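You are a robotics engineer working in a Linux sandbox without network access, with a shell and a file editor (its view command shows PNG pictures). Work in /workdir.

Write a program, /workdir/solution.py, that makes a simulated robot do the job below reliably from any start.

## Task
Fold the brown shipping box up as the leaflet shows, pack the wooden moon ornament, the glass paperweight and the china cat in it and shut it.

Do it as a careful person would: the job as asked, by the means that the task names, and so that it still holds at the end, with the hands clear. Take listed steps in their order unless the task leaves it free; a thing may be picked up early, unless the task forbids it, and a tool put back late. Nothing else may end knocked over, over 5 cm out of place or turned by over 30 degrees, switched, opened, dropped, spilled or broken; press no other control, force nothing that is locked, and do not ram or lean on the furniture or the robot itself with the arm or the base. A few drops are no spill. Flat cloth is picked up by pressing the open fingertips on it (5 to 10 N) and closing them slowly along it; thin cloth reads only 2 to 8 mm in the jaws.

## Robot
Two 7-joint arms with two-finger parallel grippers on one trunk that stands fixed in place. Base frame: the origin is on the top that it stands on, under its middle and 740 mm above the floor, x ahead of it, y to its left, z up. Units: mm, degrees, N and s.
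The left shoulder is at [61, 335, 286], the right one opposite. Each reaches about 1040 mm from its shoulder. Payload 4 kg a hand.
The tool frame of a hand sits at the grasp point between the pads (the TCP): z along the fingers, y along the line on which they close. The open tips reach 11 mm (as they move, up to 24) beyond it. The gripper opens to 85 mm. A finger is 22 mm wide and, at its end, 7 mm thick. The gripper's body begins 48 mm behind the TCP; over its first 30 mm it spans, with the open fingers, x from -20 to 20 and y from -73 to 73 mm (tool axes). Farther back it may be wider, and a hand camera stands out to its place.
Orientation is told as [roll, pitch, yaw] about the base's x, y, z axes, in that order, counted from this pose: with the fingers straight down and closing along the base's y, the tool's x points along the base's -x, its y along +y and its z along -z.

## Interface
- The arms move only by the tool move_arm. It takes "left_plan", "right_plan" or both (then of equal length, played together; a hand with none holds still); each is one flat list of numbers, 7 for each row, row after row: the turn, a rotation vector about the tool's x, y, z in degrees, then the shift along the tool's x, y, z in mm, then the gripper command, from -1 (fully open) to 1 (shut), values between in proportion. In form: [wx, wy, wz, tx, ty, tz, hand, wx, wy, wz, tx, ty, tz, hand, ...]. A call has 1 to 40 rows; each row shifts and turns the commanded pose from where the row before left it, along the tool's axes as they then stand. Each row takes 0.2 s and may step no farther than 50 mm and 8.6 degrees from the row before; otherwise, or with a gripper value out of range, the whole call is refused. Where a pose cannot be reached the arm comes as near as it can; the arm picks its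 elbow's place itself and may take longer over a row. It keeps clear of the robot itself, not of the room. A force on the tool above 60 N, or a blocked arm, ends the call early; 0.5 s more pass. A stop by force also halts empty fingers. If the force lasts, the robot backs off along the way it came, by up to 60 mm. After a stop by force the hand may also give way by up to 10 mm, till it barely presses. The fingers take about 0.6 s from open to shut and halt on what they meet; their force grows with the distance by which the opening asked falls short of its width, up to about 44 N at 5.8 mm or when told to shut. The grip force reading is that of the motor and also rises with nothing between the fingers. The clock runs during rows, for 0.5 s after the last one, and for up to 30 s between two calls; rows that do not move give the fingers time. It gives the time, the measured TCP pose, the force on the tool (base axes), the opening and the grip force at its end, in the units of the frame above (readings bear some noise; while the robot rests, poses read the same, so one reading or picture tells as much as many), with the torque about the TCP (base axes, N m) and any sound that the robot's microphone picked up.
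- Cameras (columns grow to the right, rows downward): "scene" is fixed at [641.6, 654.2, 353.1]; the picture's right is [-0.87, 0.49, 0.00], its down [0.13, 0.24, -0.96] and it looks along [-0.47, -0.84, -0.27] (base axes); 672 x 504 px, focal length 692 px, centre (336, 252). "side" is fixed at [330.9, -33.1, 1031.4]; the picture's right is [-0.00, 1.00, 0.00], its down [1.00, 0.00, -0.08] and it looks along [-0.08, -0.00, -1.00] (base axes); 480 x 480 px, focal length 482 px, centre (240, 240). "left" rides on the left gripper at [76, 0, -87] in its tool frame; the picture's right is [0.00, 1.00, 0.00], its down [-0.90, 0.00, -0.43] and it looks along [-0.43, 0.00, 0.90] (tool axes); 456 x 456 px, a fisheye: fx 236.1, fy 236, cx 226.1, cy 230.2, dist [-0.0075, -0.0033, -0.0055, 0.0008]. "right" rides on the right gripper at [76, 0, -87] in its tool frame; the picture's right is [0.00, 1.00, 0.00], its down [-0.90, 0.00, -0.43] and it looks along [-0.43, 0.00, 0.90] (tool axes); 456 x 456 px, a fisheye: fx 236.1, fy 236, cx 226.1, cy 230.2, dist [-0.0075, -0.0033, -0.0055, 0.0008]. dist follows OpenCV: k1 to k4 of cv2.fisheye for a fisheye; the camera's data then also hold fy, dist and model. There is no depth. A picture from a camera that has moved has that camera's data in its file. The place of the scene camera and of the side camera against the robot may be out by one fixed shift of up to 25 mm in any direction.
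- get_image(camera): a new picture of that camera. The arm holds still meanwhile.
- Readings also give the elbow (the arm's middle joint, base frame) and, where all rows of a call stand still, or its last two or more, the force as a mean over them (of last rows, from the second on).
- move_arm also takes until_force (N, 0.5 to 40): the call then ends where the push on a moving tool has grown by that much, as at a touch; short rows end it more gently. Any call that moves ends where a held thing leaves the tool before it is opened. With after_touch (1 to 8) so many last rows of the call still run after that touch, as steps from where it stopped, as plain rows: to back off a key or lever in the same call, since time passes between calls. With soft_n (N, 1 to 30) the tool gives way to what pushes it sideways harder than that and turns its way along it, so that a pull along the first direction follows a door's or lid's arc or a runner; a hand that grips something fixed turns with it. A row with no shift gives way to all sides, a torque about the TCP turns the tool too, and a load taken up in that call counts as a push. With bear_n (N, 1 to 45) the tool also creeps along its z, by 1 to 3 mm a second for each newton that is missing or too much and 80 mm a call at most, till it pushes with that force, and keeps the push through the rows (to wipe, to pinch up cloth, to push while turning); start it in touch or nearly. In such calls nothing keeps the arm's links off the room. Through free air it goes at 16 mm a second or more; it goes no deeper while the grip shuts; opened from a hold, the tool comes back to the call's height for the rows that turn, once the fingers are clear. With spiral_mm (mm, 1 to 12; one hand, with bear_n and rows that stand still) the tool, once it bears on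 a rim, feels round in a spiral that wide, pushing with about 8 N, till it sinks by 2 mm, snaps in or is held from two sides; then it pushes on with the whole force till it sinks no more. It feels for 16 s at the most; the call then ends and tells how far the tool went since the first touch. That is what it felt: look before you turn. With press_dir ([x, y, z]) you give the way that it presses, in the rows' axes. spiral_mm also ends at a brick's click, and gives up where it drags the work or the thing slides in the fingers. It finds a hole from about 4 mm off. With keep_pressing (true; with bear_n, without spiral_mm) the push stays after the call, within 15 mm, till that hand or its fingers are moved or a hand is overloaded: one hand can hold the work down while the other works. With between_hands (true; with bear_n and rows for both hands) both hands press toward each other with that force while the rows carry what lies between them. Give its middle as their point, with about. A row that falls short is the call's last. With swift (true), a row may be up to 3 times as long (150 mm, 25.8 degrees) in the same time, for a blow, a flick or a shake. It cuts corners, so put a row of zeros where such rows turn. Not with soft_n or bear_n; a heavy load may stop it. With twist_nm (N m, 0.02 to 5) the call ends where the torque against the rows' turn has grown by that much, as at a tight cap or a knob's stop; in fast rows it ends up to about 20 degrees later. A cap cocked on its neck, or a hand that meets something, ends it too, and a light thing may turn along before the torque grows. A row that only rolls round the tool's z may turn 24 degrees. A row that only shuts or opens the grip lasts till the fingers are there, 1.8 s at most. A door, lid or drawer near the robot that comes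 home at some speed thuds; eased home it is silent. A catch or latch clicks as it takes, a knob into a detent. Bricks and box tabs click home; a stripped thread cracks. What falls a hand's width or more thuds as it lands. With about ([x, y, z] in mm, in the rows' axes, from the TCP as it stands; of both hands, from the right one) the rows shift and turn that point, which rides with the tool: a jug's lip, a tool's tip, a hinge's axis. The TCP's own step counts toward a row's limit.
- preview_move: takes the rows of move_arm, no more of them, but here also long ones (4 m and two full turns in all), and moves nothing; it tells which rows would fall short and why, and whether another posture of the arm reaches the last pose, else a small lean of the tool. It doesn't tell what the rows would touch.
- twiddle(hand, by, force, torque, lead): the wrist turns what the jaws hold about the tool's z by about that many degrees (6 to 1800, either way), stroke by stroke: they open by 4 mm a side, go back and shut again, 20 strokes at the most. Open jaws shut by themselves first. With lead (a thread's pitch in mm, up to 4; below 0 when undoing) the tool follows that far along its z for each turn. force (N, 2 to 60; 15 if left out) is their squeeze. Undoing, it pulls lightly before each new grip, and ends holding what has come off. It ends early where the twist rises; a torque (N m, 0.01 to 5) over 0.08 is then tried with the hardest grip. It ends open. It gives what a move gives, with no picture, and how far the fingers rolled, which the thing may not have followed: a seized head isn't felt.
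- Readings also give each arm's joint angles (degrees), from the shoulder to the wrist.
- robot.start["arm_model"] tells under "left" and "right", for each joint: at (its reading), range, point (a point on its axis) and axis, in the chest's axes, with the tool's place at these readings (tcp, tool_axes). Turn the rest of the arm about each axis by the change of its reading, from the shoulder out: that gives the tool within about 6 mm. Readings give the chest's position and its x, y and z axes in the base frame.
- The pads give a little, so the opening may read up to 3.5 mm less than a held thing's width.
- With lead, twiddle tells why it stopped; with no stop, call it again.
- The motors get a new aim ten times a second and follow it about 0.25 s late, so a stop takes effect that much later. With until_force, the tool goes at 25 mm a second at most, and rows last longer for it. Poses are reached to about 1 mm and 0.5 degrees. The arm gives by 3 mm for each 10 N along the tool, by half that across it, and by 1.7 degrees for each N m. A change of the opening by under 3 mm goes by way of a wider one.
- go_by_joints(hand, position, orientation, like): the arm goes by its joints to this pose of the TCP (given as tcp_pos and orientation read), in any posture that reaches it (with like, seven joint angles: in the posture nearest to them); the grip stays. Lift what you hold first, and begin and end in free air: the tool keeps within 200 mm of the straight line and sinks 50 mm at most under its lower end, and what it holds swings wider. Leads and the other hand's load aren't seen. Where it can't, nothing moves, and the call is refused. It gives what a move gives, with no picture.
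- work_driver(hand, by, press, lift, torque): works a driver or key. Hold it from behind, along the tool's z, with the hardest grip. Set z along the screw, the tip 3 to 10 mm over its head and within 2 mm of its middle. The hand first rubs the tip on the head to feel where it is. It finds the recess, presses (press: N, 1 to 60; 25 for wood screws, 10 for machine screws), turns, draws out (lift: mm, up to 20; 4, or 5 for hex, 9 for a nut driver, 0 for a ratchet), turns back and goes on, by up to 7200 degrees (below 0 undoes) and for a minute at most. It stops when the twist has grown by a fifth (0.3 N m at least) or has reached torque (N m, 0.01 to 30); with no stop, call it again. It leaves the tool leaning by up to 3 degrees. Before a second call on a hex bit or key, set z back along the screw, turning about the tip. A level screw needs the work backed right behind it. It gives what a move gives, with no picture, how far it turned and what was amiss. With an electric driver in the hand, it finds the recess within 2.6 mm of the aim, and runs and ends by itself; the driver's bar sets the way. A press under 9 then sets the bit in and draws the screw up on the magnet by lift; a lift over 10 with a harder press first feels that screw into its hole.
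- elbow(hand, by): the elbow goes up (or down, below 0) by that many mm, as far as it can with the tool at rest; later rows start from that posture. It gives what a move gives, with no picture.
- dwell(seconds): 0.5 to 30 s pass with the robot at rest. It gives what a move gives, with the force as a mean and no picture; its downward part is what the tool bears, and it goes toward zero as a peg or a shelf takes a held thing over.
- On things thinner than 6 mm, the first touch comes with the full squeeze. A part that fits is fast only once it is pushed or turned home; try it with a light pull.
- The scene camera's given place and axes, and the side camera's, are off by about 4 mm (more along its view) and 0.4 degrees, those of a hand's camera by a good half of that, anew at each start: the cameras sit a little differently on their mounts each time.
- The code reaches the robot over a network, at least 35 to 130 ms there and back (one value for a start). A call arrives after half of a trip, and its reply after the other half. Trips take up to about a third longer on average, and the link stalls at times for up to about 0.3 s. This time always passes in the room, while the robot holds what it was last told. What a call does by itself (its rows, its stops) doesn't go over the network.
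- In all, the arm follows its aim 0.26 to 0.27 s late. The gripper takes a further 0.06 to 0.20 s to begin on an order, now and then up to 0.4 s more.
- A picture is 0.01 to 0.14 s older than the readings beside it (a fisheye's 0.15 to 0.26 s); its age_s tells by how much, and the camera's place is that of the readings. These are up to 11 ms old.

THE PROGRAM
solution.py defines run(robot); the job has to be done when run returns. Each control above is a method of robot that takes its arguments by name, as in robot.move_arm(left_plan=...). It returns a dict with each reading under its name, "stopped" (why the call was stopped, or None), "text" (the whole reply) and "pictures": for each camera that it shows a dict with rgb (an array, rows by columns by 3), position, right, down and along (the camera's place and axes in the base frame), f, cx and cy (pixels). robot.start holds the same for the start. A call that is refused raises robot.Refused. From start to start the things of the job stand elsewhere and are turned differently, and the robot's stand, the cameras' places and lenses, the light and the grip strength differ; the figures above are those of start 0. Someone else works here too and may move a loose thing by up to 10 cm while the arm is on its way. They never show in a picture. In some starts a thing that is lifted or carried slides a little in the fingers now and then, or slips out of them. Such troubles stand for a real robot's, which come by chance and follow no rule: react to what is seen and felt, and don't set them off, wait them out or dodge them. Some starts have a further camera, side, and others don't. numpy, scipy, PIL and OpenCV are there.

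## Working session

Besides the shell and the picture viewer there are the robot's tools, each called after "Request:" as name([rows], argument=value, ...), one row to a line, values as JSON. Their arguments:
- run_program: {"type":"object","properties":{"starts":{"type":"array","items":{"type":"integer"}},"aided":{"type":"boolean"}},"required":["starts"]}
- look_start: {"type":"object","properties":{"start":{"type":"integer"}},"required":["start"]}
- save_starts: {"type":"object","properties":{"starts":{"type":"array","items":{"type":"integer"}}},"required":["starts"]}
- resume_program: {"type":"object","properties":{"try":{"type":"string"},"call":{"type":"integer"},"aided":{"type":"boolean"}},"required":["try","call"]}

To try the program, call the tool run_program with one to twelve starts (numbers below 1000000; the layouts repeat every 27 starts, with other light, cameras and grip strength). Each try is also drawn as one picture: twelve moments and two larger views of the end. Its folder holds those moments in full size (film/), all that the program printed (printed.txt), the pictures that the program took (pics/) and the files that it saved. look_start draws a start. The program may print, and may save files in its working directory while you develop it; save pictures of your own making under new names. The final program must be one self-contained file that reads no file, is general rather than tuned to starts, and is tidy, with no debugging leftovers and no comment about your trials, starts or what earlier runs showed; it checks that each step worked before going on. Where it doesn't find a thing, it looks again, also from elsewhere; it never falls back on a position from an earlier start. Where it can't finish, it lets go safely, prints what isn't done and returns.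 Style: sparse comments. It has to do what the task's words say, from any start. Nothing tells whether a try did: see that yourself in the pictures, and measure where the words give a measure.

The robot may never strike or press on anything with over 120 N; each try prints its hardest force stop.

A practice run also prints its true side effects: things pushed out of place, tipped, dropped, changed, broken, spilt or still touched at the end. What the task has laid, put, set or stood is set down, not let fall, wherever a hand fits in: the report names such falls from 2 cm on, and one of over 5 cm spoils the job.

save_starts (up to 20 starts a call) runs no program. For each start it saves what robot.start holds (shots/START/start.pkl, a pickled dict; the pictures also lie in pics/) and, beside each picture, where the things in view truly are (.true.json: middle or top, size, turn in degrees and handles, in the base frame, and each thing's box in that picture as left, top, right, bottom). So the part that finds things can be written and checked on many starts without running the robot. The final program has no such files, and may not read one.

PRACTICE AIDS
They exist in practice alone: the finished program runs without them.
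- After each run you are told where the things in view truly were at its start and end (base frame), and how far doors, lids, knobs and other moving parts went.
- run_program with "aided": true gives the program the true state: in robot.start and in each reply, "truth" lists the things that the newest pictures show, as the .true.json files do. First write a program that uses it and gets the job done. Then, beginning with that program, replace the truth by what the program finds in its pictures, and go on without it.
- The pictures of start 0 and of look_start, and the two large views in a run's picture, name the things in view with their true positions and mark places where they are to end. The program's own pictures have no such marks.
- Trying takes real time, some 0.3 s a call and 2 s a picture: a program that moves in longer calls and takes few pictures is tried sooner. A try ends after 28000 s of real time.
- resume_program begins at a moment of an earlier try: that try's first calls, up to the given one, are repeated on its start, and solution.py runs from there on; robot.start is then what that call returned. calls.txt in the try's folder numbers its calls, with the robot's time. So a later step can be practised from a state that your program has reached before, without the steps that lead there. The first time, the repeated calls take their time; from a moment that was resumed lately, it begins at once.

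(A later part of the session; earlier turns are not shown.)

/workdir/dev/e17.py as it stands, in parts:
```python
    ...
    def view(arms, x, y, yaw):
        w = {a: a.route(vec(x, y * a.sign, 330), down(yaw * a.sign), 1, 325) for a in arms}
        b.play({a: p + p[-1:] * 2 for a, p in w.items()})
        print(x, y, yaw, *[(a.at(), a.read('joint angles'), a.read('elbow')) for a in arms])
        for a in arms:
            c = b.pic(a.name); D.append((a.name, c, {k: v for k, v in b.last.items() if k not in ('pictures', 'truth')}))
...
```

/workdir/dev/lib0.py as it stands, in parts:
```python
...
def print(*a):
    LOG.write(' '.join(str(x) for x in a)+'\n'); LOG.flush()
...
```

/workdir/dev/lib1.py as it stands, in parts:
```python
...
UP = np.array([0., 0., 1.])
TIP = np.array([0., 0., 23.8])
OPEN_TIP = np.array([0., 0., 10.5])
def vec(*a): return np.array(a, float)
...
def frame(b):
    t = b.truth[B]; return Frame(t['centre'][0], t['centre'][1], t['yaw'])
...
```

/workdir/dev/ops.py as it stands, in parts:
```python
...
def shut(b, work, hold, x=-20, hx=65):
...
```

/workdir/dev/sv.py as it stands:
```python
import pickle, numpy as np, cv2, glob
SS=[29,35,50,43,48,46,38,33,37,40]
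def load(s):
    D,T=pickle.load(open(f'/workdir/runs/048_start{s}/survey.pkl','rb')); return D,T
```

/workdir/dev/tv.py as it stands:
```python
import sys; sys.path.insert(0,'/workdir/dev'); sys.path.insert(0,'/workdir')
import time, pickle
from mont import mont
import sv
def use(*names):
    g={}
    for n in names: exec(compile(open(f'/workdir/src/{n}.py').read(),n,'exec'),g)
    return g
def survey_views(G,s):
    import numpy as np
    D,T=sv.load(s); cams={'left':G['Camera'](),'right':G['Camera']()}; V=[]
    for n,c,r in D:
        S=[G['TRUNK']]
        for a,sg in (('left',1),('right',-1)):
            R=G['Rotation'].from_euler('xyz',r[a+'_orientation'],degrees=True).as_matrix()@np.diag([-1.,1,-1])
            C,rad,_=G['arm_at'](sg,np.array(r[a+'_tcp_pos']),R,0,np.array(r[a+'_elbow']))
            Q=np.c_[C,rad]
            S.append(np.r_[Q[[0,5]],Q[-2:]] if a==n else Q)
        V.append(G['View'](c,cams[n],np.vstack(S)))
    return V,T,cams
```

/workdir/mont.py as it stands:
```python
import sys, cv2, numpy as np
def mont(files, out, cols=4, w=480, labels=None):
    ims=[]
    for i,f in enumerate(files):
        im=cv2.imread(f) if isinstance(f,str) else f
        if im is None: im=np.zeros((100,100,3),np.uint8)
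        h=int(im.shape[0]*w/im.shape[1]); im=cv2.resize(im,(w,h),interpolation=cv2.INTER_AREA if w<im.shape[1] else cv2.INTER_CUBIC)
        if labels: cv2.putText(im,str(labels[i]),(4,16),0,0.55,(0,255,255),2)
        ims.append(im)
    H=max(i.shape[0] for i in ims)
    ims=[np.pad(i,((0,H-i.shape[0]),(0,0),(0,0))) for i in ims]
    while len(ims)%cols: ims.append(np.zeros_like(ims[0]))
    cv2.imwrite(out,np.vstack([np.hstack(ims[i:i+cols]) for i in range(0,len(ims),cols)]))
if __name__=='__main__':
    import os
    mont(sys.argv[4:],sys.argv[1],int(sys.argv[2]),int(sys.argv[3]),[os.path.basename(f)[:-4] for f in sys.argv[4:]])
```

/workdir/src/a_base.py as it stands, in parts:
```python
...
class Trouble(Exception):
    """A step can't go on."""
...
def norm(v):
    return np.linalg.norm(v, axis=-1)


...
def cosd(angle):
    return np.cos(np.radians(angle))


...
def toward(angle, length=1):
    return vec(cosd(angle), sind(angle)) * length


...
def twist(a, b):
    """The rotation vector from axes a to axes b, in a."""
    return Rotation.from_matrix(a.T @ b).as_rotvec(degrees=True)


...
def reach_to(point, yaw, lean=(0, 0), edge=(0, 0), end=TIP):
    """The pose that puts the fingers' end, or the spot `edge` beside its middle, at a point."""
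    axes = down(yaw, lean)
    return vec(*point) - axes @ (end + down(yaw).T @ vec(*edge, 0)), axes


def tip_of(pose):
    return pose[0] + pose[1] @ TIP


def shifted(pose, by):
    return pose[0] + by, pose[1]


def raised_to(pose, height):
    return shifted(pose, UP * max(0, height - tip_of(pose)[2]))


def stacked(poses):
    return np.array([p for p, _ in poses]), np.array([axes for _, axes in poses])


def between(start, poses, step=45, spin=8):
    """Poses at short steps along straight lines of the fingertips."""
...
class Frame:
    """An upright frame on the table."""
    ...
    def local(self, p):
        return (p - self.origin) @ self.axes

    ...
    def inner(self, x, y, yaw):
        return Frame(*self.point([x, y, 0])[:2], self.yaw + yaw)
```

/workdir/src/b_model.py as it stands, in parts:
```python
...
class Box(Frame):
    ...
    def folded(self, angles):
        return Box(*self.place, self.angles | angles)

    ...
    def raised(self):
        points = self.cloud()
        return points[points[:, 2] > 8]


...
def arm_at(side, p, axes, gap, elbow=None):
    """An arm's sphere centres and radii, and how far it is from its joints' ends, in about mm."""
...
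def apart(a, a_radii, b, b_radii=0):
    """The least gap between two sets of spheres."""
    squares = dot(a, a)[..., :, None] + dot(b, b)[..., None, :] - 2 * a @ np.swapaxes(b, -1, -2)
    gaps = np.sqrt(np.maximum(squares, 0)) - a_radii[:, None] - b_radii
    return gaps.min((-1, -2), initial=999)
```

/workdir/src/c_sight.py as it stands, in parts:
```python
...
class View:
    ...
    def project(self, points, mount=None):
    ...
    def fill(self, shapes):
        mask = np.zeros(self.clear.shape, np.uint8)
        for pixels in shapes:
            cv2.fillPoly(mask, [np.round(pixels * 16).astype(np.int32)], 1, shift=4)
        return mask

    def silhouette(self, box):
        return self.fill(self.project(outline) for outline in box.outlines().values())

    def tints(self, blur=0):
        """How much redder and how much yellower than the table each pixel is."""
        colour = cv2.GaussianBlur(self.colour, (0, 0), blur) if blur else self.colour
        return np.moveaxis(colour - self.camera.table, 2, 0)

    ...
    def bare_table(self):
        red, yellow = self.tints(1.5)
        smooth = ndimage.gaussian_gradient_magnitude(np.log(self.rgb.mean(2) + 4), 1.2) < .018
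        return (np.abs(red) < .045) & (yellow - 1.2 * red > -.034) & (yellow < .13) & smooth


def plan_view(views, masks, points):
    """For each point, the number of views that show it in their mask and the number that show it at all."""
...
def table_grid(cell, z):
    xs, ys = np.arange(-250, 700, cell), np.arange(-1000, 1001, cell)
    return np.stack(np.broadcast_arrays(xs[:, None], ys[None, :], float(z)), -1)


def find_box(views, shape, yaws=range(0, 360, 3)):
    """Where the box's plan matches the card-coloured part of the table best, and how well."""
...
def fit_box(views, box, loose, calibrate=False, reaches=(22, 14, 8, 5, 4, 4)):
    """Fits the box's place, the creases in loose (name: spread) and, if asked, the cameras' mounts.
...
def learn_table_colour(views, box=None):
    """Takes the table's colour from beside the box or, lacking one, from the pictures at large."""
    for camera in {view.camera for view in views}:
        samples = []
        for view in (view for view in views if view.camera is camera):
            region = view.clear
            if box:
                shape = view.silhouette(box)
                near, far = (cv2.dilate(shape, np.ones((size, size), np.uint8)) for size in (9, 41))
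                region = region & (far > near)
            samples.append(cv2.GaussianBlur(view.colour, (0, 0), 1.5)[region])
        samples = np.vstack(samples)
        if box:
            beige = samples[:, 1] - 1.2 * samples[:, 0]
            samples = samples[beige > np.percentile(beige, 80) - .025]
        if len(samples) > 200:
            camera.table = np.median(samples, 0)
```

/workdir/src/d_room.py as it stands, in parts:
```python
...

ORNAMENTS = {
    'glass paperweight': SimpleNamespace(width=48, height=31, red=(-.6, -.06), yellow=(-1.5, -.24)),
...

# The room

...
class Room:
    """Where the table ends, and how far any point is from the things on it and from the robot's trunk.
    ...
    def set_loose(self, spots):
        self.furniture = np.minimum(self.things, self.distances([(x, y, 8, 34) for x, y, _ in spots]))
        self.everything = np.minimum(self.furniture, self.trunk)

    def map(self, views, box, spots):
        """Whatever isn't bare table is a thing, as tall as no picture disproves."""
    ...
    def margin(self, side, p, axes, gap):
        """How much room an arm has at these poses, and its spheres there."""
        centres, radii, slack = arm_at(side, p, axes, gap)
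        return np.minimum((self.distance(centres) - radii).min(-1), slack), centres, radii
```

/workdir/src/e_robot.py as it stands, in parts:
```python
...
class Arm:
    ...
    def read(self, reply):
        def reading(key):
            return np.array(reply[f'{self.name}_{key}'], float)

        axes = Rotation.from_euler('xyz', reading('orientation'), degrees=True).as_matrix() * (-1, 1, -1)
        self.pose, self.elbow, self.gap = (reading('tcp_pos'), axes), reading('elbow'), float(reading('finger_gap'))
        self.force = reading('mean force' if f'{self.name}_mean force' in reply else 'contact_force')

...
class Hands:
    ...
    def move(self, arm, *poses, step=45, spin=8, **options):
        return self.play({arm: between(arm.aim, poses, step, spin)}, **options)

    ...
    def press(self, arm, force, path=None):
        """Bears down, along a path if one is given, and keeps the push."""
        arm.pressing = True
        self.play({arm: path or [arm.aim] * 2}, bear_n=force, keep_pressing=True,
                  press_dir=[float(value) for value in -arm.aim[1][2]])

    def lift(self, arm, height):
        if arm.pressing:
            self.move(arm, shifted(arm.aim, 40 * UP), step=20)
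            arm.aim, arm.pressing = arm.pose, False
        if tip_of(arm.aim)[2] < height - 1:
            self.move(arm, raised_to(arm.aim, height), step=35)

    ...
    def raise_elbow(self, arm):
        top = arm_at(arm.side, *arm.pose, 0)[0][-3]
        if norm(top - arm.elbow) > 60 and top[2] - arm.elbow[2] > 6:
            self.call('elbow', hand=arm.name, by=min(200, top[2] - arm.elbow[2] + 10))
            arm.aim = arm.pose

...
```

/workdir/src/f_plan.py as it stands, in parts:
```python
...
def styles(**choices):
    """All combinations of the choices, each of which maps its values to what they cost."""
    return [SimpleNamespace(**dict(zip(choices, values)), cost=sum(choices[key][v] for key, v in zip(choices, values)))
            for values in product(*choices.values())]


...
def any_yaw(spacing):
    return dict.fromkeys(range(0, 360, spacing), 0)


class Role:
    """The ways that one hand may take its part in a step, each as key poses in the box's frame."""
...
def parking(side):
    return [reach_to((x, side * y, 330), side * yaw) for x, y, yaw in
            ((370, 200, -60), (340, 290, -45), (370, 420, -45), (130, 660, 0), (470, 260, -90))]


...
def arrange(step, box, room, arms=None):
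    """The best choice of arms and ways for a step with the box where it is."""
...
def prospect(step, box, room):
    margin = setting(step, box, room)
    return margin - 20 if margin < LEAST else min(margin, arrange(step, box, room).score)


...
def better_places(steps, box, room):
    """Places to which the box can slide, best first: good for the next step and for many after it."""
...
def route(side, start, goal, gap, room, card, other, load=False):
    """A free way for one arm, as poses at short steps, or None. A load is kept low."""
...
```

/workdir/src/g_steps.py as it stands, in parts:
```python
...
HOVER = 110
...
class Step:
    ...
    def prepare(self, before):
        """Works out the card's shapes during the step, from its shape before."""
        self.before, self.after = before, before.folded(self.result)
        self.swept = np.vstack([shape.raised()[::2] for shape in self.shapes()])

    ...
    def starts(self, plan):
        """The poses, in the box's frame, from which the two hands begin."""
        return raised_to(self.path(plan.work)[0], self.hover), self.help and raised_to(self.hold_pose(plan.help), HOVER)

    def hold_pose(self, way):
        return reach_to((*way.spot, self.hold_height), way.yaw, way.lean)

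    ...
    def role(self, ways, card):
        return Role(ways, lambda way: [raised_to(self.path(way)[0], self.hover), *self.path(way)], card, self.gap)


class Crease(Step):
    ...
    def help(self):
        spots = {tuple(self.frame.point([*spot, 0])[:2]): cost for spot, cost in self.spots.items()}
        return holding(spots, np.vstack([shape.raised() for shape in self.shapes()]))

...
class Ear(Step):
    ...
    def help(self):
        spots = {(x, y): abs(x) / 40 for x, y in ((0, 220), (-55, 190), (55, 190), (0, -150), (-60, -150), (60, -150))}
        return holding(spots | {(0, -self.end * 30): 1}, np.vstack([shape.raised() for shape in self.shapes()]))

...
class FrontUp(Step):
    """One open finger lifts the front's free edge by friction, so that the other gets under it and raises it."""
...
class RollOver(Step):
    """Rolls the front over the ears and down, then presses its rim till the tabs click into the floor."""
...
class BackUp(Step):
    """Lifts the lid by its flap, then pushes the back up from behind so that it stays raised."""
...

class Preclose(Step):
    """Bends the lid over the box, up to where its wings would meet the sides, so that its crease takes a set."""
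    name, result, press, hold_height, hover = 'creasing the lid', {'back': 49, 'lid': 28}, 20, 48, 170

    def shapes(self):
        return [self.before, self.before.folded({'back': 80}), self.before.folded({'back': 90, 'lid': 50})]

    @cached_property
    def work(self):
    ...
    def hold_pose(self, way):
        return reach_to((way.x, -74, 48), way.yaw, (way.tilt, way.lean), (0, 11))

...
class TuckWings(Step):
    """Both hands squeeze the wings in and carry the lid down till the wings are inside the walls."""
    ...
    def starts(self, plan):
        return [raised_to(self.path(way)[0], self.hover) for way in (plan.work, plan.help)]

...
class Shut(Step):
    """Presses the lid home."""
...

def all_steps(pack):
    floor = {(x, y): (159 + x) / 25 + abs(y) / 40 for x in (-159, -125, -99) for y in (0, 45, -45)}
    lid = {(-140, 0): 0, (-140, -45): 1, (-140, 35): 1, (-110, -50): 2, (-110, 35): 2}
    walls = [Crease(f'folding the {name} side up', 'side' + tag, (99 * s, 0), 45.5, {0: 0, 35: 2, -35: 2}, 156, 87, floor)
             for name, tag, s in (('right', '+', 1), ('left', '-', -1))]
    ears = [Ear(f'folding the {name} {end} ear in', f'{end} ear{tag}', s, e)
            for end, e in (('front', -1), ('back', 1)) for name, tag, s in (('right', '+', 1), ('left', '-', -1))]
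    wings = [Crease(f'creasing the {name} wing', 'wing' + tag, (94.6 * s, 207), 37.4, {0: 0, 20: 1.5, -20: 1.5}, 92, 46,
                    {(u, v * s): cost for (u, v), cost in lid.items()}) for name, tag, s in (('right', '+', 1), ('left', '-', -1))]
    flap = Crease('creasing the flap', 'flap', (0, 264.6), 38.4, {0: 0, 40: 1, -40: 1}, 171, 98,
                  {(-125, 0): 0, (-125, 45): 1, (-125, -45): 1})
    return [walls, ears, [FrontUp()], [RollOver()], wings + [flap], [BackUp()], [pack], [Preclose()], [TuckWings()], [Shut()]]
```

```bash
cd /workdir; python3 - <<'EOF'
p='src/d_room.py'; s=open(p).read()
a=s.index("ORNAMENTS = {"); b=s.index("# The room")
s=s[:a]+'''def rounded(length, width, rings):
    return np.array([(*toward(angle, size) * (length / 2, width / 2), z) for z, size in rings for angle in range(0, 360, 20)])


def ornaments():
    """Their hulls, the turns after which they grip alike, and their colours against the table's."""
    return [SimpleNamespace(name=name, width=width, hull=hull, turns=turns, red=red, yellow=yellow, slot=slot, place=None, packed=False)
            for name, width, hull, turns, red, yellow, slot in (
                ('china cat', 40, rounded(55, 40, ((0, .75), (12, 1), (22, .7), (27, .3))), 180, (.045, .2), (-.07, .035), 0),
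                ('wooden moon ornament', 48, vec(*product((-24, 24), (-24, 24), (0, 28))), 90, (.24, 1.2), (.1, .9), -58),
                ('glass paperweight', 48, rounded(48, 48, ((0, 1), (10, 1), (22, .8), (30, .35))), 30, (-.7, -.06), (-1.5, -.24), 58))]


def disc(radius):
    reach = np.arange(-int(radius), int(radius) + 1)
    return (np.hypot(*np.meshgrid(reach, reach)) <= radius).astype(np.uint8)


def coloured_like(view, ornament):
    red, yellow = view.tints(1)
    mask = (red > ornament.red[0]) & (red < ornament.red[1]) & (yellow > ornament.yellow[0]) & (yellow < ornament.yellow[1])
    return cv2.morphologyEx(mask.astype(np.uint8), cv2.MORPH_OPEN, disc(1.5))


def find_ornament(views, ornament, box, allowed=None):
    """The lone patch that is most like the ornament in colour and size: how like, and where it is."""
    cell = 4
    grid = table_grid(cell, 16)
    hits, seen = plan_view(views, [coloured_like(view, ornament) for view in views], grid)
    plain, _ = plan_view(views, [view.bare_table() | (view.silhouette(box) > 0) for view in views], grid)

    def share(count, inner, outer):
        window = disc(outer / cell).astype(np.float32)
        if inner:
            window -= np.pad(disc(inner / cell), int(outer / cell) - int(inner / cell))
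        total, whole = (cv2.filter2D(a.astype(np.float32), -1, window) for a in (count, seen))
        return total / np.maximum(whole, .8 * window.sum())

    score = share(hits, 0, ornament.width / 2) * (.5 + .5 * share(plain, 44, 60)) - share(hits, 36, 48)
    if allowed:
        score[~allowed(grid)] = 0
    i, j = np.unravel_index(score.argmax(), score.shape)
    return score[i, j], Frame(*grid[i, j, :2], 0)


def fit_ornament(views, ornament, place):
    """Refines an ornament's place and turn by its outline. Also returns the share of it that shows its colour."""
    masks = [coloured_like(view, ornament) * view.clear for view in views]

    def overlap(state):
        hull = Frame(*state).point(ornament.hull)
        shapes = [view.fill([cv2.convexHull(view.project(hull).astype(np.float32))[:, 0]]) * view.clear for view in views]
        inside, area = sum(np.count_nonzero(a & b) for a, b in zip(shapes, masks)), sum(map(np.count_nonzero, shapes))
        return inside - .4 * area, inside / max(area, 100)

    state = vec(*place.origin[:2], place.yaw)
    for size in (8, 4, 2, 2, 1, 1):
        state = max((state + vec(x, y, 0) * size for x, y in product((0, -1, 1), repeat=2)), key=overlap)
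        turns = range(0, ornament.turns, 10) if size > 2 else (0, -2 * size, 2 * size)
        state = max((state + vec(0, 0, angle) for angle in turns), key=overlap)
    return overlap(state)[1], Frame(*state)


'''+s[b:]
open(p,'w').write(s)

p='src/g_steps.py'; s=open(p).read()
a=s.index("def all_steps(pack):")
s=s.replace('''class Preclose(Step):''','''class Carry(Step):
    """The ways to take an ornament from where it stands to a spot in the box."""
    gap = 70

    def __init__(self, ornament, box, slot):
        self.place, self.slot, self.box = ornament.place, slot, box
        turned = {90: 0, 270: 0, 0: 3, 180: 3} if abs(slot[0]) < 20 else {0: 0, 180: 0}
        ways = styles(yaw=any_yaw(ornament.turns), turn=turned, lean={0: 0} | {s * k: k / 5 for s in (1, -1) for k in (12, 24, 34, 44)})
        self.work = Role(ways, self.path, box.raised(), self.gap, with_box=False)

    @staticmethod
    def grasp(frame, yaw, lean, z):
        return frame.pose(reach_to((0, 0, z + 13 + abs(lean) / 7), yaw, toward(yaw, lean), end=10 * UP))

    def taking(self, way, z=0):
        return self.grasp(self.place, way.yaw, way.lean, z)

    def setting(self, way, z=0):
        return self.grasp(self.box.inner(*self.slot, 0), way.turn, way.lean, z + 3)

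    def path(self, way):
        return [self.taking(way, 85), self.taking(way), self.setting(way, 62), self.setting(way)]


class Pack(Step):
    """Sets an ornament down in the box."""
    hover = 140

    def __init__(self, ornament, side):
        self.name, self.ornament, self.sides = f'packing the {ornament.name}', ornament, (side,)

    @cached_property
    def work(self):
        return self.role(styles(yaw={0: 0, 180: 0}), ())

    def path(self, way):
        return [reach_to((self.ornament.slot, 0, 5), way.yaw)]

    def free_slot(self, job):
        others = [job.box.local(other.place.origin)[:2] for other in job.ornaments if other.packed]
        slots = vec(*product(range(-62, 63, 4), range(-24, 37, 6)))
        room = np.min([np.full(len(slots), 56), *(np.abs(slots - other).max(1) for other in others)], 0)
        return slots[(room - norm(slots - (self.ornament.slot, 0)) / 20).argmax()]

    def aim(self, job):
        """Brings an open hand over the ornament, as often as it turns out to stand elsewhere."""
        for _ in range(4):
            expected = self.ornament.place or job.search(self.ornament)
            job.update_room(self.ornament)
            carry = Carry(self.ornament, job.box, self.free_slot(job))
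            plan = arrange(carry, job.box, job.room, job.arms)
            job.note('carry', plan=plan)
            if plan.margin < LEAST:
                raise Trouble('no hand can get at it')
            arm = job.arms[plan.side]
            arm.opening = 78
            job.update_room()
            job.travel({job.arms[-plan.side]: parking(-plan.side)[plan.help.spot], arm: carry.taking(plan.work, 85)})
            place = job.sight(self.ornament, job.look(arm))
            if place and norm(place.origin - expected.origin) < 20:
                turn_by = (place.yaw - expected.yaw + self.ornament.turns / 2) % self.ornament.turns - self.ornament.turns / 2
                if abs(turn_by) < 16:
                    carry.place = Frame(*place.origin[:2], expected.yaw + turn_by * (self.ornament.turns > 30))
                    return arm, carry, plan.work
        raise Trouble('it was not where it was last seen')

    def perform(self, job, plan):
        ornament = self.ornament
        arm, carry, way = self.aim(job)
        job.move(arm, carry.taking(way, 42), step=25)
        expected = ornament.place
        if not job.sight(ornament, job.look(arm)) or norm(ornament.place.origin - expected.origin) > 9:
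            raise Trouble('it was moved')
        if job.move(arm, carry.taking(way), step=5, until_force=5):
            raise Trouble('a finger came down on something')
        job.grip(arm, 0)
        width = arm.gap
        job.note('grasp', gap=width, force=arm.force)
        try:
            if not ornament.width - 7 < width < ornament.width + 9:
                raise Trouble('the fingers missed it')
            arm.carrying = True
            job.update_room(ornament)
            job.move(arm, carry.taking(way, 16), step=8)
            for _ in range(2):
                job.travel({arm: carry.setting(way, 62)})
                if arm.gap < width - 8:
                    raise Trouble('it slipped out of the fingers')
                moved = job.locate(job.look())
                carry.box = job.box
                if moved < 10:
                    break
            job.move(arm, carry.setting(way, 62), carry.setting(way, 22), step=15, rest=1)
            job.move(arm, carry.setting(way, -6), step=3, until_force=2.5)
            job.note('set', z=arm.pose[0][2] - carry.setting(way)[0][2], gap=arm.gap)
            ornament.place = job.box.inner(*carry.slot, way.turn)
        except Trouble:
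            job.put_down(arm)
            raise
        finally:
            arm.carrying = False
        job.grip(arm, width + 12)
        job.move(arm, carry.setting(way, 20), carry.setting(way, 100), step=20)

    def done(self, job):
        place = self.ornament.place and job.sight(self.ornament, job.views)
        x, y = job.box.local(place.origin)[:2] if place else (999, 999)
        self.ornament.packed = abs(x) < 70 and -40 < y < 52
        job.update_room()
        return self.ornament.packed


class Preclose(Step):''')
s=s.replace("def all_steps(pack):",'''def all_steps(things, side):
    """The job's steps, in groups within which the order is free."""''')
s=s.replace('''    return [walls, ears, [FrontUp()], [RollOver()], wings + [flap], [BackUp()], [pack], [Preclose()], [TuckWings()], [Shut()]]
''','''    groups = [walls, ears, [FrontUp()], [RollOver()], wings + [flap], [BackUp()], *([Pack(thing, side)] for thing in things),
              [Preclose()], [TuckWings()], [Shut()]]
    shape = Box(0, 0, 0)
    for group in groups:
        before, shape = shape, shape.folded({name: angle for step in group for name, angle in step.result.items()})
        for step in group:
            step.prepare(shape.folded({name: before.angles[name] for name in step.result}))
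    return groups
''')
open(p,'w').write(s)
EOF
cat > src/h_job.py <<'EOF'
class Slide(Step):
    """The ways to slide the box to another place: by a standing wall, or else by pressing on the flat blank."""

    def __init__(self, box, place):
        self.box, self.goal = box, box.moved(place)
        locked = box.angles['inner'] > 80
        walls = {(s * (99 + 30 * cosd(box.angles['side' + tag])), y): abs(y) / 30 for s, tag in ((1, '+'), (-1, '-'))
                 for y in (0, 35, -35) if 72 < box.angles['side' + tag] < 108}
        if locked:
            walls = {(x, -73): abs(x) / 40 for x in (0, 50, -50)} | ({} if box.angles['back'] > 20 else walls)
        self.pinch, self.gap = bool(walls), 32 if walls else WIDE
        ways = styles(spot=walls or {(0, 0): 0, (0, 50): .5, (0, -50): 1, (0, 190): 3},
                      turn={0: 0, 180: 0} if walls else any_yaw(90), lean={0: 0, 15: 2, -15: 2, 30: 5, -30: 5})
        self.work = Role(ways, self.path, gap=self.gap, with_box=False)

    def pose(self, way, box):
        yaw = way.turn + 90 * (self.pinch and way.spot[1] != -73)
        point, end = ((*way.spot, 26), TIP) if self.pinch else ((*way.spot, 3 + abs(way.lean) / 5.5), OPEN_TIP)
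        return box.pose(reach_to(point, yaw, toward(yaw, way.lean), end=end))

    def path(self, way):
        poses = [self.pose(way, self.box.moved(place)) for place in np.linspace(self.box.place, self.goal.place, 5)]
        return [raised_to(poses[0], HOVER), *poses, raised_to(poses[-1], HOVER)]

    def motion(self, job, arm, way):
        start = self.pose(way, job.box)
        if self.pinch:
            job.move(arm, raised_to(start, 62), step=25, rest=1)
            if job.move(arm, start, step=5, until_force=5):
                raise Trouble('a finger came down on the wall')
            job.grip(arm, 0)
            start, held = self.pose(way, job.box), arm.gap > 1
            if held:
                job.move(arm, *[self.pose(way, job.box.moved(place)) for place in np.linspace(job.box.place, self.goal.place, 5)[1:]], step=14, spin=5)
            job.grip(arm, self.gap)
            job.box = self.goal if held else job.box
        else:
            height = job.touch(arm, start)
            job.press(arm, 7)
            path = [shifted(self.pose(way, job.box.moved(place)), height * UP) for place in np.linspace(job.box.place, self.goal.place, 5)[1:]]
            job.press(arm, 7, between(arm.aim, path, 12, 2.5))
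            job.box = job.box.moved(job.box.place + .85 * (self.goal.place - job.box.place))


# The job

class Job(Hands):
    """Keeps track of the room, the box and the ornaments, and sees the steps through."""

    def __init__(self, robot):
        super().__init__(robot)
        self.room, self.box, self.ornaments, self.views = Room(), None, ornaments(), []

    def note(self, *a, **k):
        pass

    def travel(self, goals):
        """Takes the hands to these poses by free ways, parking one first if it is in the other's way."""
        card = self.box.raised() if self.box else ()
        legs = [(arm, pose) for arm, pose in goals.items() if norm(pose[0] - arm.aim[0]) + norm(twist(pose[1], arm.aim[1])) > 2]
        orders = [legs, legs[::-1]][:len(legs)]
        orders += [[(arm, park), *sorted(goals.items(), key=lambda leg: leg[0] is arm)] for k in (0, 1, 2, 4)
                   for arm in self.arms.values() for park in [parking(arm.side)[k]] if legs and not arm.pressing and not arm.carrying]
        for order in orders:
            paths = self.routes(order, card)
            if paths and self.follow(paths):
                for arm in goals:
                    self.raise_elbow(arm)
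                return
        if legs:
            raise Trouble('there is no free way for the hands')

    def routes(self, legs, card):
        poses, spheres = {arm: arm.aim for arm in self.arms.values()}, {arm: arm.spheres() for arm in self.arms.values()}
        paths = []
        for arm, pose in legs:
            gap, other = arm.gap if arm.carrying else max(arm.opening, arm.gap), spheres[self.arms[-arm.side]]
            margin, *there = self.room.margin(arm.side, *pose, gap)
            path = min(margin, apart(*there, *other)) > LEAST - 6 and route(arm.side, poses[arm], pose, gap, self.room, card, other, arm.carrying)
            if not path:
                return None
            paths.append((arm, path))
            poses[arm], spheres[arm] = pose, there
        return paths

    def follow(self, paths):
        """Plays the paths, two of them at once where the arms stay well apart. Returns whether it could begin."""
        if len(paths) == 2 and paths[0][0] is not paths[1][0]:
            count = max(len(path) for _, path in paths)
            spheres = [arm_at(arm.side, *stacked(path + path[-1:] * (count - len(path))), max(arm.gap, arm.opening))[:2] for arm, path in paths]
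            if apart(*spheres[0], *spheres[1]).min() > 22 and self.reaches(dict(paths)):
                self.play(dict(paths))
                return True
        for k, (arm, path) in enumerate(paths):
            if not self.reaches({arm: path}):
                for each in self.arms.values():
                    self.raise_elbow(each)
                if not self.reaches({arm: path}):
                    if k:
                        raise Trouble('an arm cannot follow its way')
                    return False
            self.play({arm: between(arm.aim, path)}, rest=2 * (k == len(paths) - 1))
        return True

    def hold(self, arm, pose, force):
        """Presses the box down and sees where that has left it."""
        if abs(self.touch(arm, self.box.pose(pose), above=12) - 1) > 8:
            raise Trouble('the holding hand met something unexpected')
        self.press(arm, force)
        if self.locate(self.look()) > 25:
            raise Trouble('the box has shifted')

    def put_down(self, arm):
        """Lowers whatever a hand still holds till it stands, and opens."""
        if arm.carrying and arm.gap > 25:
            self.move(arm, shifted(arm.aim, (2 - tip_of(arm.aim)[2]) * UP), step=5, until_force=3)
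        arm.carrying = False
        self.grip(arm, max(60, min(arm.gap + 14, WIDE)))

    def lookouts(self):
        """Views from further out along the table, one after another."""
        lid_side = 1 if cosd(self.box.yaw) > 0 else -1
        for side, spot in product((lid_side, -lid_side), (2, 3)):
            yield from self.views_from(self.arms[side], parking(side)[spot])

    def views_from(self, arm, pose):
        if self.room.margin(arm.side, *pose, arm.gap)[0] > AMPLE:
            try:
                self.travel({arm: pose})
            except Trouble:
                return
            yield self.look(arm)

    def survey(self):
        """Finds the blank and the ornaments, learns the cameras' mounts from the blank and maps the room."""
        for arm in self.arms.values():
            arm.opening = 0
        self.play({arm: between(arm.aim, [raised_to(arm.aim, 330)]) for arm in self.arms.values()})
        views, match = [], 0
        for k, (x, y, yaw) in enumerate(((370, 200, 0), (330, 150, -90), (300, 110, -170), (430, 150, -130), (380, 290, -130))):
            if k < 3 or match < .55:
                self.travel({arm: reach_to((x, y * side, 330), yaw * side) for side, arm in self.arms.items()})
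                views += self.look()
            if k >= 2 and match < .55:
                learn_table_colour(views[2:])
                match, self.box = find_box(views, Box(0, 0, 0))
        if match < .4:
            raise Trouble('the flat box is nowhere in sight')
        learn_table_colour(views, self.box)
        self.box = fit_box(views, self.box, {}, calibrate=True)[0]
        self.take_stock(views)
        side = 1 if cosd(self.box.yaw) > 0 else -1
        for x, y, yaw in ((370, 420, -90), (130, 660, 0)):
            views += next(self.views_from(self.arms[side], reach_to((x, y * side, 330), yaw * side)), [])
        self.box = fit_box(views, self.box, {}, calibrate=True, reaches=(5, 4))[0]
        self.take_stock(views)

    def take_stock(self, views):
        for ornament in self.ornaments:
            match, place = find_ornament(views, ornament, self.box, self.off_the_card)
            ornament.place = fit_ornament(views, ornament, place)[1] if match > .25 else None
        self.room.map(views, self.box, [ornament.place.origin for ornament in self.ornaments if ornament.place])

    def off_the_card(self, points):
        return np.abs((self.box.local(points)[..., :2] - (0, 65)) / (130, 230)).max(-1) > 1

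    def update_room(self, but=None):
        self.room.set_loose([ornament.place.origin for ornament in self.ornaments
                             if ornament.place and not ornament.packed and ornament is not but])

    def sight(self, ornament, views):
        """Updates an ornament's place from views that should show it; it may have been moved or dropped."""
        last = ornament.place
        share, ornament.place = fit_ornament(views, ornament, last)
        if share < .55:
            match, place = find_ornament(views, ornament, self.box, lambda points: norm(points - last.origin) < 170)
            share, ornament.place = fit_ornament(views, ornament, place) if match > .2 else (0, None)
        self.note('sight', name=ornament.name, share=share, place=ornament.place)
        if share < .4:
            ornament.place = None
        return ornament.place

    def search(self, ornament):
        side = 1 if cosd(self.box.yaw) > 0 else -1
        arm = self.arms[side]
        for x, y, yaw in ((330, 150, -90), (300, 110, -170), (370, 420, -90), (130, 660, 0), (370, 420, 170)):
            for views in self.views_from(arm, reach_to((x, y * side, 330), yaw * side)):
                match, place = find_ornament(views, ornament, self.box)
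                if match > .4:
                    ornament.place = fit_ornament(views, ornament, place)[1]
                    return ornament.place
        raise Trouble(f'the {ornament.name} is nowhere in sight')

    def locate(self, views, far=False):
        """Fits the box to new views. Returns how far it is from where it was thought to be."""
        before, self.views = self.box, views
        loose = {name: 5 for name, angle in before.angles.items() if abs(angle) > 3}
        box, share = fit_box(views, before, loose)
        if share < .5 or far:
            other, better = fit_box(views, find_box(views, before, before.yaw + np.arange(-36, 37, 3))[1], loose)
            box, share = (other, better) if better > share + .05 else (box, share)
        self.note('locate', box=box, share=share)
        if share < .25:
            raise Trouble('the box is not where it was')
        self.box = box
        return norm((box.place - before.place) * (1, 1, 2))

    def choose(self, options):
        """Which of these sets of crease angles the last views agree with best. The box takes it on."""
        evidence = [view.clear * (1. * view.card() - (view.tints()[0] < .04)) for view in self.views]
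        scores = [sum((view.silhouette(self.box.folded(angles)) * e).sum() for view, e in zip(self.views, evidence))
                  - sum(abs(angle - self.box.angles[name]) for name, angle in angles.items()) for angles in options]
        self.note('choose', scores=np.array(scores) - max(scores))
        self.box = self.box.folded(options[np.argmax(scores)])
        self.locate(self.views)
        return np.argmax(scores)

    def measure(self, panel, angles):
        self.choose([{panel: angle} for angle in (self.box.angles[panel], *angles)])
        return self.box.angles[panel]

    def begin(self, plan, starts, opening):
        worker, helper = self.arms[plan.side], self.arms[-plan.side]
        worker.opening, helper.opening = opening, 0
        self.travel({helper: starts[1] or parking(-plan.side)[plan.help.spot], worker: starts[0]})
        return self.locate(self.look()) < 15

    def lift_hands(self, first):
        for side in (first, -first):
            self.lift(self.arms[side], HOVER)

    def slide_toward(self, place):
        """Slides the box to a place or, if no hand can take it all the way, part of the way."""
        for share in (1, .6, .3):
            slide = Slide(self.box, self.box.place + share * (place - self.box.place))
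            plan = arrange(slide, self.box, self.room, self.arms)
            self.note('slide', place=place, share=share, plan=plan)
            if plan.margin > (4 if share > .3 else LEAST):
                if self.begin(plan, (slide.path(plan.work)[0], None), slide.gap):
                    slide.motion(self, self.arms[plan.side], plan.work)
                    self.lift(self.arms[plan.side], HOVER + 50)
                    self.locate(self.look(), far=True)
                return True
        return False

    def make_room(self, group, later):
        """Picks the next step of a group, sliding the box to a better place first if it needs one."""
        def ranked():
            return sorted(((prospect(step, self.box, self.room), k) for k, step in enumerate(group)), reverse=True)

        score, k = ranked()[0]
        if score < FAIR:
            steps = [group[k] for _, k in ranked()] + later
            for place in better_places(steps, self.box, self.room)[:6]:
                promise = prospect(steps[0], Frame(*place), self.room)
                self.note('place', place=place, promise=promise, score=score, step=steps[0].name)
                if promise < score + 2:
                    break
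                slides = 0
                while slides < 6 and norm((place - self.box.place) * (1, 1, 2)) > 7 and self.slide_toward(place):
                    slides += 1
                    if norm((place - self.box.place) * (1, 1, 2)) < 30 and all(
                            prospect(step, self.box, self.room) > min(FAIR + 2, prospect(step, Frame(*place), self.room) - 2) for step in steps[:4]):
                        break
                if slides:
                    break
            score, k = ranked()[0]
        return group[k]

    def attempt(self, step):
        """One go at a step. Returns whether the pictures then show it done."""
        plan = arrange(step, self.box, self.room, self.arms)
        self.note('plan', step=step.name, plan=plan)
        if min(plan.margin, setting(step, self.box, self.room)) < LEAST:
            raise Trouble('there is no room for it')
        if not self.begin(plan, [pose and self.box.pose(pose) for pose in step.starts(plan)], step.gap):
            raise Trouble('the box was moved')
        try:
            step.perform(self, plan)
            self.box = self.box.folded(step.result)
        except Trouble as trouble:
            print(f'While {step.name}: {trouble}.')
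        self.lift_hands(plan.side)
        self.locate(self.look())
        return step.done(self)

    def work_through(self, groups):
        """Does the groups of steps in their order, taking each step off once it is done."""
        while groups:
            failures = 0
            while groups[0]:
                try:
                    step = self.make_room(groups[0], sum(groups[1:], []))
                    if self.attempt(step):
                        groups[0].remove(step)
                        continue
                except Trouble as trouble:
                    print(f'Before {groups[0][0].name}: {trouble}.')
                    self.recover()
                failures += 1
                if failures > 4:
                    raise Trouble('repeated tries failed')
            groups.pop(0)

    def withdraw(self):
        for arm in self.arms.values():
            if arm.carrying or arm.gap > arm.opening + 1:
                self.put_down(arm)
        self.lift_hands(1 if self.arms[-1].pressing else -1)
        self.travel({arm: reach_to((330, 170 * side, 330), -100 * side) for side, arm in self.arms.items()})

    def recover(self):
        try:
            self.withdraw()
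            self.locate(self.look(), far=True)
        except Trouble as trouble:
            print(f'While looking again: {trouble}.')


def run(robot):
    job, groups = Job(robot), None
    try:
        job.survey()
        places = [ornament.place.origin[1] for ornament in job.ornaments if ornament.place]
        groups = all_steps(job.ornaments, 1 if sum(places) > 0 else -1)
        job.work_through(groups)
        print('The box is folded, packed and shut.')
    except Trouble as trouble:
        left = ', '.join(step.name for group in groups for step in group) if groups else 'the whole job'
        print(f'Stopped, as {trouble}. Not done: {left}.')
    try:
        job.withdraw()
    except Trouble as trouble:
        print(f'The hands could not be drawn back, as {trouble}.')
EOF
python3 - <<'EOF'
p='/workdir/src/c_sight.py'; s=open(p).read()
s=s.replace('''            camera.table = np.median(samples, 0)''','''            camera.table = np.median(samples, 0) + (0, 0 if box else .03)''')
open(p,'w').write(s)
EOF
cat > dev/mock.py <<'EOF'
"""Kinematic dry run of the planner on saved surveys: python3 mock.py 29 35"""
from tv import *
G=use('a_base','b_model','c_sight','d_room','e_robot','f_plan','g_steps','h_job'); globals().update(G)
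np.set_printoptions(precision=0,suppress=True,linewidth=200)
import os
def fmt(v):
    if isinstance(v,SimpleNamespace): return '{'+' '.join(f'{k}={fmt(x)}' for k,x in vars(v).items() if k!='cost')+'}'
    if isinstance(v,(float,np.floating)): return f'{v:.0f}'
    if isinstance(v,(tuple,list,np.ndarray)): return '('+','.join(fmt(x) for x in v)+')'
    return str(v)
class Mock(Job):
    def __init__(s,start):
        D,T=sv.load(start); s.start=start
        super().__init__(SimpleNamespace(start=D[-1][2])); s.rows=0; s.worst={}; s.quiet=set(); s.log=[]
    def survey(s):
        f=f'/tmp/sv{s.start}.pkl'
        V,T,cams=survey_views(G,s.start); t=T['brown shipping box']; s.box=Box(*t['centre'][:2],t['yaw']); learn_table_colour(V,s.box)
        for o in s.ornaments: o.place=Frame(*T[o.name]['centre'][:2],T[o.name]['yaw'])
        s.room.map(V,s.box,[o.place.origin for o in s.ornaments])
    def note(s,tag,**k):
        if tag in ('plan','place','slide','carry'): s.log.append(f'{tag} '+' '.join(fmt(v) for v in k.values()))
        if tag=='plan': s.step=k['step']
    def play(s,paths,rest=2,**o):
        n=max(map(len,paths.values())); s.rows+=n+rest+3
        for a,p in paths.items():
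            for (u,A),(v,B) in zip([a.aim]+p,p): assert norm(v-u)<50 and norm(twist(A,B))<8.6,(norm(v-u),norm(twist(A,B)))
            m,C,r=s.room.margin(a.side,*stacked(p),a.gap); b=s.arms[-a.side]
            if b not in paths: m=np.minimum(m,apart(C,r,*b.spheres()))
            key=getattr(s,'step','-'); s.worst[key]=min(s.worst.get(key,99),m.min())
            a.aim=a.pose=p[-1]; a.elbow=arm_at(a.side,*a.pose,0)[0][-3]; a.gap=a.opening if not a.carrying else a.gap
        return False
    def touch(s,a,pose,**k): s.move(a,pose); return 0
    def grip(s,a,g):
        a.opening=g; a.gap=g or (s.cur.ornament.width if isinstance(getattr(s,'cur',0),Pack) and tip_of(a.aim)[2]<15 else 3)
    def dwell(s,t): s.rows+=5*t
    def reaches(s,p): return True
    def look(s,*a): return []
    def locate(s,v,far=False): return 0
    def sight(s,o,v): return o.place
    def attempt(s,step):
        s.cur=step
        if not isinstance(step,Pack):
            def perform(job,plan):
                w,h=s.arms[plan.side],s.arms[-plan.side]
                if isinstance(step,TuckWings): s.play({a:between(a.aim,[s.box.pose(p) for p in step.path(y)]) for a,y in ((w,plan.work),(h,plan.help))}); return
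                if step.help: s.move(h,s.box.pose(step.hold_pose(plan.help)))
                s.move(w,*[s.box.pose(p) for p in step.path(plan.work)])
            step.perform=perform; step.done=lambda j:True
        return super().attempt(step)
if __name__=='__main__':
    verbose='-v' in sys.argv
    for st in [int(a) for a in sys.argv[1:] if a!='-v']:
        t0=time.time(); j=Mock(st); G['Job']=lambda r:j; print('==',st,st%27); run(None)
        if verbose: print('\n'.join(j.log))
        else: print('\n'.join(l for l in j.log if l.startswith('place')))
        print('worst',[round(v) for v in j.worst.values()],'rows',j.rows,'cpu',round(time.time()-t0))
EOF
cd dev; timeout 550 python3 mock.py 40 -v
```

```text
== 40 13
The box is folded, packed and shut.
place (280,-75,-78) 20 1 folding the left side up
slide (280,-75,-78) 1 {score=21 margin=25 side=1 work={spot=(0,0) turn=0 lean=0} help={spot=0}}
slide (280,-75,-78) 1 {score=25 margin=25 side=1 work={spot=(0,0) turn=0 lean=0} help={spot=0}}
plan folding the right side up {score=20 margin=25 side=-1 work={along=0 yaw=0 tilt=12} help={spot=(-60,0) yaw=270 lean=(0,0)}}
plan folding the left side up {score=19 margin=25 side=1 work={along=0 yaw=180 tilt=0} help={spot=(60,45) yaw=0 lean=(14,14)}}
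plan folding the left back ear in {score=21 margin=25 side=1 work={yaw=270 lean=(0,0)} help={spot=(0,220) yaw=0 lean=(0,0)}}
plan folding the right back ear in {score=20 margin=25 side=-1 work={yaw=0 lean=(-10,10)} help={spot=(0,-150) yaw=270 lean=(0,0)}}
plan folding the left front ear in {score=19 margin=25 side=1 work={yaw=90 lean=(10,10)} help={spot=(0,220) yaw=0 lean=(0,0)}}
plan folding the right front ear in {score=16 margin=22 side=-1 work={yaw=90 lean=(-10,10)} help={spot=(0,220) yaw=90 lean=(0,0)}}
plan raising the front {score=19 margin=25 side=1 work={hand=1 yaw=90 lean=0} help={spot=(0,50) yaw=0 lean=(14,14)}}
plan locking the front {score=21 margin=25 side=1 work={x=0 yaw=-90 tilt=0} help={spot=(0,58) yaw=0 lean=(0,20)}}
place (240,-240,13) 16 -127 creasing the left wing
slide (240,-240,13) 1 {score=23 margin=25 side=1 work={spot=(0,-73) turn=0 lean=0} help={spot=0}}
plan creasing the right wing {score=20 margin=23 side=-1 work={along=0 yaw=0 tilt=0} help={spot=(-45,207) yaw=270 lean=(0,0)}}
plan creasing the flap {score=18 margin=25 side=-1 work={along=-40 yaw=0 tilt=-12} help={spot=(-0,140) yaw=270 lean=(-20,0)}}
plan creasing the left wing {score=14 margin=23 side=1 work={along=20 yaw=0 tilt=12} help={spot=(45,162) yaw=90 lean=(14,-14)}}
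place (244,-210,-11) 21 8 raising the back
slide (244,-210,-11) 1 {score=22 margin=25 side=1 work={spot=(0,-73) turn=0 lean=0} help={spot=0}}
plan raising the back {score=18 margin=25 side=1 work={x=35 grip=0 yaw=90 tilt=0} help={spot=(35,-20) yaw=90 lean=(14,-14)}}
plan packing the china cat {score=23 margin=25 side=1 work={yaw=0} help={spot=0}}
carry {score=21 margin=25 side=1 work={yaw=180 turn=270 lean=12} help={spot=0}}
plan packing the wooden moon ornament {score=24 margin=25 side=1 work={yaw=0} help={spot=0}}
carry {score=18 margin=25 side=1 work={yaw=0 turn=180 lean=24} help={spot=0}}
plan packing the glass paperweight {score=23 margin=25 side=1 work={yaw=180} help={spot=2}}
carry {score=17 margin=25 side=-1 work={yaw=330 turn=0 lean=12} help={spot=0}}
plan creasing the lid {score=18 margin=25 side=1 work={x=0 yaw=90 tilt=14} help={x=45 yaw=-90 tilt=15 lean=-12}}
plan tucking the wings in {score=16 margin=19 side=-1 work={across=1 yaw=0} help={across=-1 yaw=0}}
plan shutting the lid {score=23 margin=25 side=1 work={yaw=0 lean=(0,0)} help={spot=0}}
worst [15, 27, 25, 25, 31, 16, -3, 4, -13, 23, 8, 1, 13, 0, 0, 0, 32, 16, 22] rows 1717 cpu 49
```

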